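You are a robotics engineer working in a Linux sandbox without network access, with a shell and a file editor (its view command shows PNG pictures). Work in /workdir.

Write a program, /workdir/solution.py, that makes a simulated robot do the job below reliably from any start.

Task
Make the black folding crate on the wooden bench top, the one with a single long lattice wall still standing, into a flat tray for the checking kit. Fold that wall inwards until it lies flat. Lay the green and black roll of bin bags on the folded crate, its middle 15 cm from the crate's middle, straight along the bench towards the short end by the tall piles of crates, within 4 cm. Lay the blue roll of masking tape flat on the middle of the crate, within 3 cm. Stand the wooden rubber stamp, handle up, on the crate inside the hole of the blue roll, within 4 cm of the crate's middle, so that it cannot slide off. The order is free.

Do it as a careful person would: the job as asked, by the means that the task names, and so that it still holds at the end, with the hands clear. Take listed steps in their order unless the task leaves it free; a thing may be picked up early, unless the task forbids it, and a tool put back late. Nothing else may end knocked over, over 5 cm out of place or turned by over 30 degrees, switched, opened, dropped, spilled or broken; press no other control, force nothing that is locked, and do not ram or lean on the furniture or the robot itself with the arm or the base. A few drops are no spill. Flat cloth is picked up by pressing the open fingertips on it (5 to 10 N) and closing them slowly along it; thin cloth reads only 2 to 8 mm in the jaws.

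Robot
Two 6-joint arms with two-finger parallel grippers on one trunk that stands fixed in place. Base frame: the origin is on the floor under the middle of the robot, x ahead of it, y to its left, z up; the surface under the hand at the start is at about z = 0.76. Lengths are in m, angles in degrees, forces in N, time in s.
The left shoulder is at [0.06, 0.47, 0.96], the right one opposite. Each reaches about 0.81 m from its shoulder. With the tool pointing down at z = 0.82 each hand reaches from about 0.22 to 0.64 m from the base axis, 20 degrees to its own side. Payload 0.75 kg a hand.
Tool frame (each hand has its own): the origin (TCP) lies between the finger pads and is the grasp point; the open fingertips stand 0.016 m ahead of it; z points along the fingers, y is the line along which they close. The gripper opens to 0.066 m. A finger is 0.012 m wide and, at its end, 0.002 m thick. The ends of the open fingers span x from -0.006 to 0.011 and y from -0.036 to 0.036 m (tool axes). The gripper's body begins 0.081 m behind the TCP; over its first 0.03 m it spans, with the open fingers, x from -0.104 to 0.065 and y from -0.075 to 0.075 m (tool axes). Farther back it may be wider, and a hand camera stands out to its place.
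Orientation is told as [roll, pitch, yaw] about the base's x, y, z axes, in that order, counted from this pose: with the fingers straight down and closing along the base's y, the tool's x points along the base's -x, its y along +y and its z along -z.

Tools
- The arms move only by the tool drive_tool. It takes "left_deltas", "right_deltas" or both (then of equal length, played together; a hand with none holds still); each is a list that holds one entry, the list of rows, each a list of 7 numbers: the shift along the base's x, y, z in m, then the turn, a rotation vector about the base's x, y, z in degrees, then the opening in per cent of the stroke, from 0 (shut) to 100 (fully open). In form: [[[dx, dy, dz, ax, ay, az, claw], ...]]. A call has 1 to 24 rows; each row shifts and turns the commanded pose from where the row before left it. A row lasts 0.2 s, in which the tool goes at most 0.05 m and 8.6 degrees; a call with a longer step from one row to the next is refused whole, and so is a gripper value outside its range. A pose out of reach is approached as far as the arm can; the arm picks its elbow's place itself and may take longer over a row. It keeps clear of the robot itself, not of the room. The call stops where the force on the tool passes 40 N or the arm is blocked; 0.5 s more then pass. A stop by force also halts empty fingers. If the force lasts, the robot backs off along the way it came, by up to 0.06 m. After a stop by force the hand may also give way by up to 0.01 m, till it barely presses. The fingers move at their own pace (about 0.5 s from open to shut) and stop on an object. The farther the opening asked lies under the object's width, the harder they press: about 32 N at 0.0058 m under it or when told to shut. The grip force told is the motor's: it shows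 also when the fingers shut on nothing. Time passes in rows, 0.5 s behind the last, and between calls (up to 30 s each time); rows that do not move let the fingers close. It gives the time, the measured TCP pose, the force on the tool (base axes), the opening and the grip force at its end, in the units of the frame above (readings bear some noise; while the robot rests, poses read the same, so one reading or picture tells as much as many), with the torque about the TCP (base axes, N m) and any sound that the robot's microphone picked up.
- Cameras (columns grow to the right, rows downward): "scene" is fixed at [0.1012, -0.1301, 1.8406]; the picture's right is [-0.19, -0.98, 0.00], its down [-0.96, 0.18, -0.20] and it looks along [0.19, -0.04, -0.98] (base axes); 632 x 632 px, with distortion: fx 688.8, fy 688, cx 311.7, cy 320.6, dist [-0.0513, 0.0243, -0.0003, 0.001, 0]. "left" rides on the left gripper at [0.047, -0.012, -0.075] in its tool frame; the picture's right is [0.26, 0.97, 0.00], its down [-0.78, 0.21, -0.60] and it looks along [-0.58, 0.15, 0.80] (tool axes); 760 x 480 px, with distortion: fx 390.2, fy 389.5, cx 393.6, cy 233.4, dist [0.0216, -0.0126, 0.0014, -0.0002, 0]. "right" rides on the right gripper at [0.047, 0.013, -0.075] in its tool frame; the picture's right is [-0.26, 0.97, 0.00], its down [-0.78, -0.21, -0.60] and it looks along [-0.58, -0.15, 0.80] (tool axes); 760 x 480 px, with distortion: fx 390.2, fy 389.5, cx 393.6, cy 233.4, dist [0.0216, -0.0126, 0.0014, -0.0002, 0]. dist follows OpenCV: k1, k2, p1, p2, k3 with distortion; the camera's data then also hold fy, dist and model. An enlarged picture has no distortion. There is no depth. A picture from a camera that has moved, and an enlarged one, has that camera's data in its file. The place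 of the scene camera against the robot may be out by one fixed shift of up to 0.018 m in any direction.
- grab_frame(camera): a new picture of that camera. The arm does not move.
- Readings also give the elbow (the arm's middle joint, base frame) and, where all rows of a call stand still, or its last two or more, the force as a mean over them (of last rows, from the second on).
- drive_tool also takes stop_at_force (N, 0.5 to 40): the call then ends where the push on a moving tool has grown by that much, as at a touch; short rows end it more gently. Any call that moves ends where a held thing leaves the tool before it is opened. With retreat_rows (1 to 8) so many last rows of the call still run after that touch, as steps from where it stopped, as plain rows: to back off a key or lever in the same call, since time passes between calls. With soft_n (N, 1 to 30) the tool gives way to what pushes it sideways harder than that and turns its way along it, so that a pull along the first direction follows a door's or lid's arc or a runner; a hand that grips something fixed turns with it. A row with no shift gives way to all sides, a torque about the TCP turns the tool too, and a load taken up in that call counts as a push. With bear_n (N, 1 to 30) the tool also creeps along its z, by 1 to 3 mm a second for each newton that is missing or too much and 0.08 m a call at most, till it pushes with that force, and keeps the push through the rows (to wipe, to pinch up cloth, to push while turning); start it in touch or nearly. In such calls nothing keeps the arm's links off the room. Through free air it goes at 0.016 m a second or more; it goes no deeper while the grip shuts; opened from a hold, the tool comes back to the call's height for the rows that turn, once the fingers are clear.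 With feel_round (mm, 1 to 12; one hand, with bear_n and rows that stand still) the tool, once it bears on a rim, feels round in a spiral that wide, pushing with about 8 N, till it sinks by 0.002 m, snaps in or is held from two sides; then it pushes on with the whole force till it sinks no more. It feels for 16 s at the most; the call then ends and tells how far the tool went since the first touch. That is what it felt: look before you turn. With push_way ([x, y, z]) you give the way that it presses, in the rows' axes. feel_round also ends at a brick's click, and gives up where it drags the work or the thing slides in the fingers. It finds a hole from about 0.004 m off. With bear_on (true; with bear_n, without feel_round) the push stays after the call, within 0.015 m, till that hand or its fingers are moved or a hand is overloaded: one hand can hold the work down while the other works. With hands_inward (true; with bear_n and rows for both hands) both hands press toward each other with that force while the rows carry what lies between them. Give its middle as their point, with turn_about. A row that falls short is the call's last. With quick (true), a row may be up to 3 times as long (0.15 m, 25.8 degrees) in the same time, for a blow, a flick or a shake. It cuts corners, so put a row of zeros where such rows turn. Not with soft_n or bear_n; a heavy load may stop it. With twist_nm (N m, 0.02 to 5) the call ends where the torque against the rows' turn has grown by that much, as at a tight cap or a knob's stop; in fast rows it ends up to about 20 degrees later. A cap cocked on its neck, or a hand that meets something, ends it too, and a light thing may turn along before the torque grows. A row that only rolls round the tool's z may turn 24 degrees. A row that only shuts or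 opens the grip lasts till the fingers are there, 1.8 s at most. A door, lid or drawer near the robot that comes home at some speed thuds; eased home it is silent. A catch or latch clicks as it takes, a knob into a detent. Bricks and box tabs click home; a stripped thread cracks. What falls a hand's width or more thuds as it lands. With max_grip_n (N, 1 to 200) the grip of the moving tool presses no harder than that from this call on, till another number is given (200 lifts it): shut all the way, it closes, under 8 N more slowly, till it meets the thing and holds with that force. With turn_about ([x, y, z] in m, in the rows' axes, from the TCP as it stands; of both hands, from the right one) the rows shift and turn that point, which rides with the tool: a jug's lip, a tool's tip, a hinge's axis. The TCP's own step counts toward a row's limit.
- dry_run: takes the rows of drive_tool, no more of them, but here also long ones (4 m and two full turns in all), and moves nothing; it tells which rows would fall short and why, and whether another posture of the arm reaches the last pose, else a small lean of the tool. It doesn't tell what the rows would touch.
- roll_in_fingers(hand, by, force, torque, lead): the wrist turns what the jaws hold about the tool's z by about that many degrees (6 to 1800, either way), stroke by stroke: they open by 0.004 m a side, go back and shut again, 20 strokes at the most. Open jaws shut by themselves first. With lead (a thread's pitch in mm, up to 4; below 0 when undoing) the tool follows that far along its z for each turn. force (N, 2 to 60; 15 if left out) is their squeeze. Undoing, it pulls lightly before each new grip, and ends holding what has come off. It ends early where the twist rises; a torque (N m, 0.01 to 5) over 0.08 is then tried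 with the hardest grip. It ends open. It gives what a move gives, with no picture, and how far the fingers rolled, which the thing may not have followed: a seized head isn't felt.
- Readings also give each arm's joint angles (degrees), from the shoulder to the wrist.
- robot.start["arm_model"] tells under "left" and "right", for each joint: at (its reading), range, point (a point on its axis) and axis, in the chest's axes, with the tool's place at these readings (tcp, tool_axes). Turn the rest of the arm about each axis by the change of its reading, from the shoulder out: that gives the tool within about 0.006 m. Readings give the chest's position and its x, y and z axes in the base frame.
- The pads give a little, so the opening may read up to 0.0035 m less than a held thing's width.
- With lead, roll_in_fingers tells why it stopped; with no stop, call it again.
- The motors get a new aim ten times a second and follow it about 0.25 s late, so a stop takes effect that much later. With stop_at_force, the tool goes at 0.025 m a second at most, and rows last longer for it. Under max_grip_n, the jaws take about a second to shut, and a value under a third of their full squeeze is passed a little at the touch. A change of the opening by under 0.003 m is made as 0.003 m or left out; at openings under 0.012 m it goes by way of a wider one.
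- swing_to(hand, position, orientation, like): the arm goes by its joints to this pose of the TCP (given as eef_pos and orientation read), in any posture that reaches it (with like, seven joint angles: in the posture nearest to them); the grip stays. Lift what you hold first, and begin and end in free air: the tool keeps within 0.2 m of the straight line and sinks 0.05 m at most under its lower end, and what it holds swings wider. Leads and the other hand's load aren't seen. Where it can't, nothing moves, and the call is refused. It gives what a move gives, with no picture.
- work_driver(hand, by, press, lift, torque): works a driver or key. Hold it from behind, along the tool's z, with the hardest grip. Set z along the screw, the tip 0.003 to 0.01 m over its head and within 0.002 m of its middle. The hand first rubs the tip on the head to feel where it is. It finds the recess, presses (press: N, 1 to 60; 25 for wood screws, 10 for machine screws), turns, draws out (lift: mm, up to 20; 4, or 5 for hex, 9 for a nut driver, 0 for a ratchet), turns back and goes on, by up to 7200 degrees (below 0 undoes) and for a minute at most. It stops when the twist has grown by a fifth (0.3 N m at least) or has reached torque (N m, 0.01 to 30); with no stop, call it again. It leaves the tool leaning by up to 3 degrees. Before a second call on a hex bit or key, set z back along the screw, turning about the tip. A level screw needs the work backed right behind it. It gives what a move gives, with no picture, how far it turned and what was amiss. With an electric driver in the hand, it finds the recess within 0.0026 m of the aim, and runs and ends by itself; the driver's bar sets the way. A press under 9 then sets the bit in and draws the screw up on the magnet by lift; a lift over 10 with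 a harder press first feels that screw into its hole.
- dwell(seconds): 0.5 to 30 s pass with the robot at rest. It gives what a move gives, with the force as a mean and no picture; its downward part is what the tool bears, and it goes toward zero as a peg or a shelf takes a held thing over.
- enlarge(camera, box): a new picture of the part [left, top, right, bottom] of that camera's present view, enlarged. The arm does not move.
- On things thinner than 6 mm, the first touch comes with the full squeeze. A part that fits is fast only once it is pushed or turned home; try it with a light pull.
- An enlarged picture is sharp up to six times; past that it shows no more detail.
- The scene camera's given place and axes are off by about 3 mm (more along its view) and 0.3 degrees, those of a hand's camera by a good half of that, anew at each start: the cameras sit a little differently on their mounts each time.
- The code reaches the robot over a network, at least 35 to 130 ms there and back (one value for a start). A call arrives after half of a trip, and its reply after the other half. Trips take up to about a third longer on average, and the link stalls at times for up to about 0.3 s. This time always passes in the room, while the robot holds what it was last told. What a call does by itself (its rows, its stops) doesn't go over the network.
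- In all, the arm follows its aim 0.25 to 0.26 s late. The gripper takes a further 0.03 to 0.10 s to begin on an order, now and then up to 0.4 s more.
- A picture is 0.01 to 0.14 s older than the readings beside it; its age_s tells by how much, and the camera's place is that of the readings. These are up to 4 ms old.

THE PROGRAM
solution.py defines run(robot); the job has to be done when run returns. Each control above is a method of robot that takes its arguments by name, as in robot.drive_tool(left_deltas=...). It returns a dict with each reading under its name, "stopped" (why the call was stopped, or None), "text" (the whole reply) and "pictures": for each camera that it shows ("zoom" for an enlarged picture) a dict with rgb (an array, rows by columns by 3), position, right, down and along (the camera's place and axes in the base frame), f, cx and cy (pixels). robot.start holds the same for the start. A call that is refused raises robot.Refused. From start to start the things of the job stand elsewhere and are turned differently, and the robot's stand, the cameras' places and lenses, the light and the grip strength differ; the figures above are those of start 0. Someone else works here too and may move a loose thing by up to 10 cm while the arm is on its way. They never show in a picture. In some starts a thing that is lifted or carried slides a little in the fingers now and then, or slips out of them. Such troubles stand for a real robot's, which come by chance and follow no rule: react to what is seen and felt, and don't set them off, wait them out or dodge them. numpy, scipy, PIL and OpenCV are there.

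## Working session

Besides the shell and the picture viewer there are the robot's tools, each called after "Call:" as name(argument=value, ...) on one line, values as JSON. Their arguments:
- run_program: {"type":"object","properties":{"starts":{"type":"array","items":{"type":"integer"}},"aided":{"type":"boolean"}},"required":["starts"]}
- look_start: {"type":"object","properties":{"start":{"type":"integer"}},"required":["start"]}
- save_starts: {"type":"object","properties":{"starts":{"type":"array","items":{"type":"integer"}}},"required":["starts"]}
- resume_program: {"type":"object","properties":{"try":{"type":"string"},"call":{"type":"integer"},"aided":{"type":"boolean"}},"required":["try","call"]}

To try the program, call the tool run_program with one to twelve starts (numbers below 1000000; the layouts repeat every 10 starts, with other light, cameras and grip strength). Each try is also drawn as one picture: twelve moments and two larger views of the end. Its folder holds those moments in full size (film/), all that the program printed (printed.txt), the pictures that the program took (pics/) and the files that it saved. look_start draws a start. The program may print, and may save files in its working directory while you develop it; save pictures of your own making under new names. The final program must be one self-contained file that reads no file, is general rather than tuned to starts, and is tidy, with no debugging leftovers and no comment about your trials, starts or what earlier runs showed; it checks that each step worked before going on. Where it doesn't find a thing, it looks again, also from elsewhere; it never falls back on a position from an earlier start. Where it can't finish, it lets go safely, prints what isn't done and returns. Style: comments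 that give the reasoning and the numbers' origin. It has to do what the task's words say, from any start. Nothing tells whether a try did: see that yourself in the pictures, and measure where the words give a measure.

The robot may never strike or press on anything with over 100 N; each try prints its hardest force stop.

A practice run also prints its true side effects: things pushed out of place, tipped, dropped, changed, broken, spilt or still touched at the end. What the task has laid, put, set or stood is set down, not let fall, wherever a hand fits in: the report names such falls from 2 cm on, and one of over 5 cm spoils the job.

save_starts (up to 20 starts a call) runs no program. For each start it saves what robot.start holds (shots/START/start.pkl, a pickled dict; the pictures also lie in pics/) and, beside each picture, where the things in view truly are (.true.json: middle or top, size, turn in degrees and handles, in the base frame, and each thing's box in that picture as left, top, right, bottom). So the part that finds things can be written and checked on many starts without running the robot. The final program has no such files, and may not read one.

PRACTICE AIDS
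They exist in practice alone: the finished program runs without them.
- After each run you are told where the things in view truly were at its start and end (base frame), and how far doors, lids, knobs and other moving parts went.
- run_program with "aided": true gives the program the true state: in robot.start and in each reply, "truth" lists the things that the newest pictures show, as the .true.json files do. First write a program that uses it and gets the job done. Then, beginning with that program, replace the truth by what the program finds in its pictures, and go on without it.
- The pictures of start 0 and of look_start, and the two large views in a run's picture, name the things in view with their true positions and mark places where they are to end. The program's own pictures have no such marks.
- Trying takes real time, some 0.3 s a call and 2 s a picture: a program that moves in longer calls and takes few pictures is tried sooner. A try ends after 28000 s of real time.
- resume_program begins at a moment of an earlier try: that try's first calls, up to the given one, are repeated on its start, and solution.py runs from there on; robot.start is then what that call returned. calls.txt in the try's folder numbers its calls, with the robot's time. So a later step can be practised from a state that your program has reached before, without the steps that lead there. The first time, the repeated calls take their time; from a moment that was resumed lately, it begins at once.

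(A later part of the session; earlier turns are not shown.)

```bash
cd /workdir && sed -n 900,1401p solution.py
```

```text
    the choices; the clearances are then worked out for the best ones only.
    """
    if not goals:
        return None
    (goals, goal_costs), (holds, grip_costs) = (map(np.array, zip(*pairs)) for pairs in (goals, grips))
    takes, puts = thing.pose @ holds, goals[:, None] @ holds
    turning = np.array([norm(difference(thing.pose, goal)[1]) for goal in goals])
    for tool in failed:
        grip_costs = grip_costs + 6 * (norm((takes - tool)[:, :3] * (1, 1, 1, 20), axis=(1, 2)) < 0.8)
    # An arm that has yet to be calibrated is brought in only where it clearly pays.
    costs = np.array([(0 if held else arm.effort(takes)) + arm.effort(puts) + grip_costs + 5 * (not arm.sightings)
                      + (goal_costs + (turning / 60) ** 2)[:, None] for arm in arms])
    openings, best, best_cost, tried = {}, None, np.inf, 0
    for index in np.argsort(costs, axis=None):
        which, goal, grip = np.unravel_index(index, costs.shape)
        arm, cost = arms[which], costs[which, goal, grip]
        if cost >= best_cost or tried > 400:
            break
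        if grip not in openings:
            openings[grip] = (0, 0) if held else space.opening_for(
                thing, thing.pose, takes[grip], -takes[grip, :3, 2], (0.013, 0.006), leeway)
        cost += openings[grip][0]
        if cost >= best_cost:
            continue
        tried += 1
        leaving, release = space.opening_for(thing, goals[goal], puts[goal, grip], Z, (0.01, 0.005), leeway)
        cost += leaving
        if cost >= best_cost - 0.3:
            continue
        route = space.route(thing, thing.pose, goals[goal], holds[grip])
        if route is None:
            tried += 10
        elif np.isfinite(arm.effort(np.array(route) @ holds[grip], WRIST_REACH + 0.012)).all():
            best, best_cost = Plan(arm, thing, holds[grip], goals[goal], route, openings[grip][1], release), cost
    return best


# ----------------------------------------------------------------- the job

# The tall piles of crates stand off the bench's end on the robot's right.
BAGS_SPOT = np.array([0, -0.15])
TOUCH = 20      # N; on the way down joint friction alone shifts the reading by up to 15 N


class Job:
    def __init__(self, robot):
        self.rig = Rig(robot)
        self.arms = [Arm(self.rig, 'right'), Arm(self.rig, 'left')]
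        self.bags, self.stamp, self.tape = Bags(), Stamp(), Tape()
        self.space = Space([self.bags, self.stamp, self.tape])
        self.crate_found = False
        self.failed = []        # tool poses at which a grasp did not work
        self.unlaid = set()     # things that left the hand without being set down
        self.missed = []        # things that a hand did not find as reckoned
        self.troubles = 0

    # Looking

    def slots(self):
        return FAR_SLOTS if self.space.wall_up else np.vstack([FAR_SLOTS, NEAR_SLOTS])

    def scene_view(self, zoom_on=None):
        """The scene camera's picture, whole or enlarged round some points."""
        robot = self.rig.robot
        if zoom_on is None:
            view = View(robot.grab_frame(camera='scene')['pictures']['scene'])
        else:
            whole = View(robot.start['pictures']['scene'])
            pixels = whole.project(apply(self.rig.crate, zoom_on))[0].clip(0, whole.rgb.shape[1::-1])
            box = [*map(int, pixels.min(axis=0)), *map(int, pixels.max(axis=0))]
            view = View(robot.enlarge(camera='scene', box=box)['pictures']['zoom'])
        view.pose = inv(self.rig.crate) @ view.pose
        return view

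    def place_crate(self, view, slots, reach, lifts, yaws):
        """Put the crate where a view shows its slots. Gives those, or None if too few."""
        before = view.pose
        _, matched = register(view, slots, np.zeros(3), reach, lifts, yaws)
        # The things hide about 25 of the far wall's 112 slots; chance matches 20 at most.
        if (matched[:, 0] > 0).sum() < 40:
            return None
        self.rig.crate = self.rig.crate @ before @ inv(view.pose)
        return matched

    def find_crate(self):
        """Search the bench: the whole picture first, then enlarged parts of it."""
        for y, heading in itertools.product((None, 0, -0.25, 0.25), (0, -12, 12, -24, 24)):
            self.rig.crate = NOMINAL_CRATE @ pose((0, y or 0, 0), turn(heading * Z))
            view = self.scene_view(None if y is None else grid((-0.3, 0.3), (-0.45, 0.45), [WALL_TOP]))
            if self.place_crate(view, FAR_SLOTS, 0.2, spaced(-0.03, 0.03, 0.015), spaced(-6, 6, 0.75)) is not None:
                return
        raise Trouble('The crate is not to be seen')

    def survey(self):
        """Take the arms out of the way and see how everything stands."""
        self.clear_view()
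        if not self.crate_found:
            self.find_crate()
        view = self.scene_view(grid((-0.24, 0.24), (-0.34, 0.34), [WALL_TOP]))
        # The crate's height is taken once; after that it can only slide.
        matched = self.place_crate(view, np.vstack([FAR_SLOTS, NEAR_SLOTS]), 0.06,
                                   [0] if self.crate_found else spaced(-0.01, 0.01, 0.005), spaced(-5, 5, 0.5))
        self.crate_found = matched is not None
        if matched is None:
            raise Trouble('The crate is not where it was')
        # The near wall's slots fall on their flat places only when it lies flat.
        self.space.wall_up = bool((matched[:, 0] < 0).sum() < 50)
        views = [view]
        doubtful, self.missed = self.missed + self.locate_all(views), []
        # From above, a tape that rides on the stamp looks much like one that lies flat.
        if self.tape.pose is not None and norm(self.tape.pose[:2, 3]) < 0.09:
            doubtful.insert(0, self.tape)
        if doubtful and self.arms[0].sightings:
            for y in (0, -0.17, 0.17):
                target = doubtful[0].pose[:3, 3] if doubtful[0].pose is not None else np.array([0.05, y, WALL_TOP])
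                views.append(self.side_view(target))
                self.locate_all(views)
                if doubtful[0].pose is not None:
                    break

    def locate_all(self, views):
        """Find the things, the stamp last as the others may hide it. Gives the doubtful ones."""
        found, doubtful = [], []
        for thing in (self.tape, self.bags, self.stamp):
            misfit, place = locate(thing, views, found)
            if misfit > 0.35:
                place = None
            elif thing is self.tape and place[2, 2] < 0:
                place = place @ pose(rotation=DOWN)     # both its faces are alike
            thing.pose = place
            if place is not None:
                found.append(thing)
            if place is None or misfit > 0.08 or tilt(place) > 1:
                doubtful.append(thing)
        return doubtful

    def viewpoints(self, arm, heights):
        """Poses from which a hand can look at the crate, in easy reach and well clear."""
        tools = np.array([pose(place, hand_axes(heading, lean)) for *place, heading, lean in grid(
            spaced(-0.2, 0.1, 0.05), spaced(-0.35, 0.35, 0.05), heights, range(-100, 101, 20), (0, 15))])
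        return tools[np.isfinite(arm.effort(tools, 0.55))]

    def side_view(self, target):
        """Look at a point with the right hand's camera, slantwise from 0.2 m."""
        arm = self.arms[0]
        tools = self.viewpoints(arm, (0.17, 0.2))
        # The fingers leave the upper half of the picture free.
        aim = apply(inv(arm.mount), np.array([-0.07, 0, 0.11]))
        local = (inv(tools @ arm.mount) @ np.append(target, 1))[:, :3]
        for tool in tools[np.argsort(norm(local - aim, axis=1) + 0.005 * arm.effort(tools))]:
            if self.space.hand_gap(tool, STROKE) > 0.03:
                self.travel(arm, tool, STROKE)
                return arm.sight_slots(self.slots())
        raise Trouble('There is no place to look from')

    def calibrate(self, arm):
        """Sight the slots in several headings, each from where the most of them show."""
        tools = self.viewpoints(arm, (0.24, 0.29))
        lens = arm.view()
        slots = np.array([slot for slot in self.slots() if self.space.gaps(slot[None] + 0.02 * Z)[1] > 0.02])
        frame = arm.pose
        counts = []
        for tool in tools:
            pixels, depth = lens.project(apply(frame @ inv(tool), slots))
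            counts.append(((lens.lookup(lens.covered, pixels, 1) == 0) & (depth > 0.1) & (depth < 0.42)).sum())
        headings = np.degrees(np.arctan2(-tools[:, 0, 1], tools[:, 1, 1])) * -np.sign(arm.shoulder[1])
        for low, high in ((-70, -10), (-10, 30), (30, 70), (70, 110)):
            for index in np.argsort(counts)[::-1]:
                if low < headings[index] < high and self.space.hand_gap(tools[index], STROKE) > 0.03:
                    self.travel(arm, tools[index], STROKE)
                    arm.sight_slots(self.slots())
                    break
        if len(arm.sightings) < 2:
            arm.sightings.clear()
            raise Trouble(f"The {arm.side} hand's camera does not make out the crate")

    # Moving the empty hand

    def travel(self, arm, target, opening):
        corners = self.space.way(arm, target, max(opening, arm.opening))
        if corners is None:
            raise Trouble(f'The {arm.side} hand has no free way')
        arm.opening = opening
        for corner in corners:
            arm.move(corner, within=0.008)

    def clear_view(self):
        for arm in self.arms:
            target = inv(self.rig.crate) @ shifted(arm.parking, arm.errors[6:])
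            if norm(difference(arm.pose, target)[0]) > 0.03:
                self.travel(arm, target, STROKE)

    def withdraw(self, arm):
        """Straight up: the soft arm rises late, so a slanting way out would drag the thing."""
        if arm.pose[2, 3] < 0.17:
            arm.step_to(shifted(arm.pose, (0.19 - arm.pose[2, 3]) * Z), 0.012)

    # Folding the wall

    def fold(self):
        """Turn the wall out of its catch in the jaws, then let it down on one finger."""
        arm = self.arms[0]
        upright = hand_axes(90)
        # At this lean a fingertip fits under the flat wall and the other stays 15 mm over it.
        leaning = turn(38 * Y) @ upright

        def under_edge(y, angle, depth):
            """The open hand, its lower finger reaching `depth` past the wall's free edge."""
            edge = HINGE + y * Y + turn(-angle * Y) @ (WALL_LENGTH * X)
            return pose(edge + leaning @ (0, STROKE / 2, depth - TIP), leaning)

        def clear_of_wall(y):
            return shifted(under_edge(y, 4, 0.024), 0.03 * X)

        # The finger ends up in the gap, so it has to keep between the end walls.
        y = max((-0.05, -0.08, 0, 0.04, 0.08), key=lambda y: min(0.03, *(
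            self.space.gaps(apply(shifted(clear_of_wall(y), up * Z), hand_points(STROKE)))[1].min()
            for up in (0, 0.025, 0.05))))
        hinge = HINGE + y * Y
        # Closing jaws draw the crate to their middle. Aimed 3 mm beyond the wall's,
        # they draw it away from the robot's base plate, which may be only 1 cm off.
        grasp = pose(hinge + (0.003 - WALL_THICKNESS / 2, 0, WALL_LENGTH - 0.031), upright)
        self.travel(arm, backed(grasp, 0.075), STROKE)
        arm.move(grasp, 0.015, 0.0015, stop_at_force=TOUCH)
        arm.set_opening(0)
        if abs(arm.width - WALL_THICKNESS) > 0.006:
            raise Trouble('The jaws did not close on the wall')
        # A plain push slides the light crate away before the catch gives;
        # bearing down on the wall keeps the crate where it is.
        arm.drive([(0 * Z, 0 * Z)] * 6 + [(0 * Z, 1.5 * Y)] * 12, bear_n=15, turn_about=hinge)
        arm.step_to(backed(arm.pose, 0.009), 0.005)
        rest = difference(arm.pose, pose(rotation=leaning))[1][1]
        if arm.drive([(0 * Z, rest / 9 * Y)] * 9, turn_about=hinge) or arm.lost_grip():
            raise Trouble('The wall does not turn')
        # Open so that the lower finger stays put: the wall now leans on it.
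        for opening in np.linspace(WALL_THICKNESS, STROKE, 5)[1:]:
            shift = (opening - max(arm.opening, WALL_THICKNESS)) / 2 * leaning[:, 1]
            arm.opening = opening
            arm.drive([(shift / 2, 0 * Z)] * 2)
        # At 4 degrees the fingertip is midway between the floor and the flat wall.
        # Drawn out level from there, its slope lets the wall down without a bang.
        for target, pace in ((under_edge(y, 48, 0.025), 0.008), (under_edge(y, 34, 0.025), 0.008),
                             (under_edge(y, 20, 0.028), 0.008), (under_edge(y, 10, 0.029), 0.005),
                             (under_edge(y, 4, 0.024), 0.002), (clear_of_wall(y), 0.0007)):
            if stopped := arm.step_to(target, pace):
                raise Trouble(f'The right hand {stopped}')
        self.withdraw(arm)

    # Moving a thing

    def goals(self, thing):
        """The poses in which the task lets a thing end, each with a cost."""
        if thing is self.bags:
            # Across the gap, so that it rests on both walls and clears the tape.
            spot, skews, ends = BAGS_SPOT, (0, -10, 10, -20, 20), (0, 180)
        elif thing is self.stamp:
            # Its block along the gap, which is then twice as wide as the block.
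            spot, skews, ends = (0, 0), (0, -10, 10, -20, 20), (0, 180)
        else:
            spot, skews, ends = self.stamp.pose[:2, 3], [0], range(0, 360, 15)
        return [(thing.resting_at(*spot, turn((end + skew) * Z)), (skew / 12) ** 2)
                for end, skew in grid(ends, skews)]

    def in_place(self, thing):
        """With room to spare on the task's 3 and 4 cm, and the tape round the stamp."""
        if thing.pose is None or thing in self.unlaid or tilt(thing.pose) > (20 if thing is self.bags else 6):
            return False
        x, y, z = thing.pose[:3, 3]
        if thing is self.bags:
            return norm((x, y) - BAGS_SPOT) < 0.025 and abs(thing.pose[0, 0]) > np.cos(np.radians(35))
        if thing is self.stamp:
            return norm((x, y)) < 0.015
        return (self.in_place(self.stamp) and norm((x, y)) < 0.022
                and norm((x, y) - self.stamp.pose[:2, 3]) < 0.01)

    def spots_aside(self, thing, rotation=np.eye(3)):
        """Free places on the flat walls, off the others' goals, the handier the cheaper."""
        spots = []
        sides = [0.105] if self.space.wall_up else [-0.105, 0.105]
        for x, y, heading in grid(sides, spaced(-0.2, 0.2, 0.04), range(0, 360, 30)):
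            place = thing.resting_at(x, y, turn(heading * Z) @ rotation)
            points = apply(place, thing.points[::10])
            on_middle = thing is not self.stamp and norm(points[:, :2], axis=1).min() < 0.075
            on_spot = thing is not self.bags and (abs(points[:, :2] - BAGS_SPOT) < (0.11, 0.045)).all(axis=1).any()
            shift, swing = map(norm, difference(thing.pose, place))
            elsewhere = shift > 0.02 or swing > 20
            if elsewhere and not on_middle and not on_spot and self.space.gaps(points, thing)[1].min() > 0.03:
                spots.append((place, 10 * shift + 15 * abs(y) + 10 * x))
        return spots

    def spots_for_righting(self, stamp):
        """Places for a fallen stamp, still on its side, from which it is easily stood up.

        On the near wall with its handle across the bench, the wrist only has to nod.
        """
        spots = self.spots_aside(stamp, turn(90 * Y)) + self.spots_aside(stamp, turn(-90 * Y))
        return [(place, cost + 30 * (1 - abs(place[0, 2]))) for place, cost in spots if place[0, 3] < 0]

    def next_plan(self):
        """Take a thing to its goal if one can go; else clear the way, or get a better hold."""
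        waiting = [thing for thing in self.space.others() if not self.in_place(thing)]
        ready = [thing for thing in waiting if thing is not self.tape or self.in_place(self.stamp)]
        if self.space.wall_up:
            choices = [(thing, self.spots_aside) for thing in self.in_sweep()]
        else:
            # Too near to a waiting thing, or to its goal.
            crowding = [other for other in self.space.others() if any(
                other.clearance(apply(place, thing.points[::10]), other.pose).min() < 0.035
                for thing in ready if thing is not other for place in (thing.pose, self.goals(thing)[0][0]))
                and not (other is self.stamp and self.in_place(other))]
            choices = [(thing, self.goals) for thing in ready]
            choices += [(thing, self.spots_aside) for thing in crowding + ready]
            if self.stamp in ready and tilt(self.stamp.pose) > 30:
                choices.append((self.stamp, self.spots_for_righting))
        # Only when nothing is clear of everything may the fingers brush past something.
        for leeway, (thing, goals) in itertools.product((0, 0.005), choices):
            grips = list(thing.grips())
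            if plan := make_plan(self.space, self.arms, thing, goals(thing), grips, leeway, self.failed):
                return plan
        self.unlaid.clear()
        raise Trouble('No thing can be taken where it lies')

    def in_sweep(self):
        """The things on which the wall would come down."""
        return [thing for thing in self.space.others()
                if apply(thing.pose, thing.points)[:, 0].min() < 0.005 - GAP_HALF_WIDTH]

    def look_again(self, arm, thing, limit):
        """Refine a resting thing's pose as this hand sees it. It must be about where it was."""
        sight = Sight(arm.view(), thing, self.space.others(thing))
        lean = 1 if tilt(thing.pose) < 1 else 5
        place = fit([sight], thing.pose, (0.01, 0.01, 0.003, lean, lean, 10))
        if sight.misfit(place) > 0.3 or norm(place[:3, 3] - thing.pose[:3, 3]) > limit:
            self.missed.append(thing)
            raise Trouble(f'The {thing.name} is not where it was')
        thing.pose = place
        return sight

    def take(self, plan):
        arm, thing = plan.arm, plan.thing
        self.travel(arm, reach_out(thing.pose @ plan.hold), plan.opening)
        self.look_again(arm, thing, 0.015)
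        arm.move(backed(thing.pose @ plan.hold, 0.05), 0.02, 0.006)
        self.look_again(arm, thing, 0.008)
        self.failed.append(thing.pose @ plan.hold)
        # No stop at a touch here: far out, friction alone swings the force reading by 30 N.
        arm.move(thing.pose @ plan.hold, 0.006, 0.004)
        self.look_again(arm, thing, 0.008)
        arm.move(thing.pose @ plan.hold, 0.006, 0.0025)
        arm.set_opening(0)
        # The pads give by up to 3.5 mm.
        if not -0.007 < arm.width - thing.width < 0.005:
            raise Trouble(f'The jaws did not close on the {thing.name}')
        self.failed.pop()

    def carry(self, plan):
        """Take the held thing along its route, watching it in the fingers, and set it down."""
        arm, thing = plan.arm, plan.thing

        def in_hand(sight, guess, swivel):
            # Between two flat pads it can only slide along them and swivel.
            tool = arm.pose
            place = fit([sight], tool @ guess, (0.01, 0.001, 0.015, 1, swivel, 1), tool[:3, :3], resting=False)
            return inv(tool) @ place

        def slid(seen):
            """Where it now sits in the hand, if that explains the picture clearly better."""
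            sight = Sight(arm.view(), thing, self.space.others(thing))
            best, misfit = None, sight.misfit(arm.pose @ seen)
            for swivel in (0.5, 15):
                now = in_hand(sight, seen, swivel)
                if sight.misfit(arm.pose @ now) < misfit - 0.05:
                    best, misfit = now, sight.misfit(arm.pose @ now)
            return best

        # Closing jaws shift a thing, so the hold is taken from a new picture.
        sight = self.look_again(arm, thing, 0.025)
        plan.hold = inv(thing.pose) @ arm.pose
        seen = in_hand(sight, inv(plan.hold), 0.5)
        slides = 0
        while plan.route:
            corner = plan.route[0]
            # A look every 7 cm; only the changes of height have to be exact.
            distance = norm(corner[:2, 3] - thing.pose[:2, 3])
            place = corner if distance < 0.09 else between(thing.pose, corner, 0.07 / distance)
            arm.move(place @ plan.hold, 0.012, 0.003 if distance < 0.012 else 0.008)
            if arm.lost_grip():
                raise Trouble(f'The {thing.name} slipped out')
            thing.pose = arm.pose @ inv(plan.hold)
            if slides < 6 and (now := slid(seen)) is not None:
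                # Only the change counts: the fit's own bias is the same in both pictures.
                plan.hold, seen, slides = plan.hold @ seen @ inv(now), now, slides + 1
                thing.pose = arm.pose @ inv(plan.hold)
                self.replan(plan)
            elif place is corner:
                plan.route.pop(0)
        if thing is self.tape:
            self.aim_from_above(plan, corner)
        self.set_down(plan)

    def aim_from_above(self, plan, place):
        """Bring the held tape truly to a pose, as the scene camera sees it.

        The hand may be 10 mm from its reckoned place, but the finger in the
        hole passes the stamp's handle by only 5 mm.
        """
        arm, thing = plan.arm, plan.thing
        view = self.scene_view(grid((-0.15, 0.15), (-0.15, 0.15), [0]) + place[:3, 3])
        for part in arm.outlines():
            view.cover(part)
        sight = Sight(view, thing, self.space.others(thing))
        seen = fit([sight], thing.pose, (0.01, 0.01, 0.001, 0.1, 0.1, 0.1), resting=False)
        if sight.misfit(seen) < 0.15 and norm(seen[:3, 3] - thing.pose[:3, 3]) < 0.025:
            plan.hold = inv(seen) @ arm.pose
            arm.move(place @ plan.hold, 0.008)

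    def replan(self, plan):
        """Find a new route for a held thing: to its goal if possible, else aside."""
        thing = plan.thing
        for goals in ([(plan.goal, 0)], self.spots_aside(thing), self.spots_aside(thing, thing.pose[:3, :3])):
            # It has to go down somewhere, even if the fingers then touch the crate lightly.
            if new := make_plan(self.space, [plan.arm], thing, goals, [(plan.hold, 0)], 0.006, held=True):
                plan.goal, plan.route, plan.release = new.goal, new.route, new.release
                return
        raise Trouble(f'The {thing.name} cannot be carried on')

    def set_down(self, plan):
        arm, tool = plan.arm, plan.goal @ plan.hold
        arm.move(shifted(tool, 0.006 * Z), 0.008, stop_at_force=TOUCH)
        if arm.lost_grip():
            raise Trouble(f'The {plan.thing.name} slipped out')
        # One step to 3 mm under the reckoned height: the soft arm (2.5 N/mm)
        # makes that a light touch. Asking again would only press harder.
        arm.step_to(shifted(tool, -0.003 * Z), 0.003)
        arm.set_opening(plan.release)
        plan.thing.pose = plan.goal
        self.withdraw(arm)

    def put_down_here(self, plan):
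        """Lower a held thing where it is, till it touches or must be resting."""
        place = plan.arm.pose @ inv(plan.hold)
        drop = place[2, 3] - plan.thing.resting_at(*place[:2, 3], place[:3, :3])[2, 3]
        plan.arm.step_to(shifted(plan.arm.pose, -(drop + 0.01) * Z), 0.004, stop_at_force=TOUCH)

    def back_off(self):
        """After trouble: let go and withdraw."""
        self.troubles += 1
        for arm in self.arms:
            # Trouble that keeps coming may lie in the calibration, so that is made anew.
            if self.troubles % 4 == 0:
                arm.sightings.clear()
            if arm.opening == 0:
                arm.set_opening(min(arm.width + 0.014, STROKE))
            self.withdraw(arm)

    # The whole

    def undone(self):
        steps = ['folding the wall'] * self.space.wall_up
        return steps + [f'placing the {thing.name}' for thing in self.space.things if not self.in_place(thing)]

    def advance(self):
        """See how things stand and do the one next thing. Tells whether all was in place."""
        self.survey()
        if not self.undone():
            return True
        if not self.arms[0].sightings:
            self.calibrate(self.arms[0])
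        elif self.space.wall_up and not self.in_sweep():
            self.fold()
        elif not (plan := self.next_plan()).arm.sightings:
            self.calibrate(plan.arm)
        else:
            self.take(plan)
            # Should it slip and happen to fall into place, it is still laid once more.
            self.unlaid.add(plan.thing)
            try:
                self.carry(plan)
                self.unlaid.remove(plan.thing)
            finally:
                if plan.arm.opening == 0 and not plan.arm.lost_grip():
                    self.put_down_here(plan)
        return False


def run(robot):
    job = Job(robot)

    def attempt(step):
        try:
            return step()
        except (Trouble, robot.Refused) as trouble:
            print(f'{trouble}.')
            with contextlib.suppress(Trouble, robot.Refused):
                job.back_off()
            return False

    # Six rounds do the job when all goes well; the rest are for mishaps.
    done = any(attempt(job.advance) for _ in range(24))
    attempt(job.clear_view if done else job.survey)
    undone = job.undone()
    print('Not done: ' + ', '.join(undone) if undone else 'The wall lies flat and the kit is in place.')
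```

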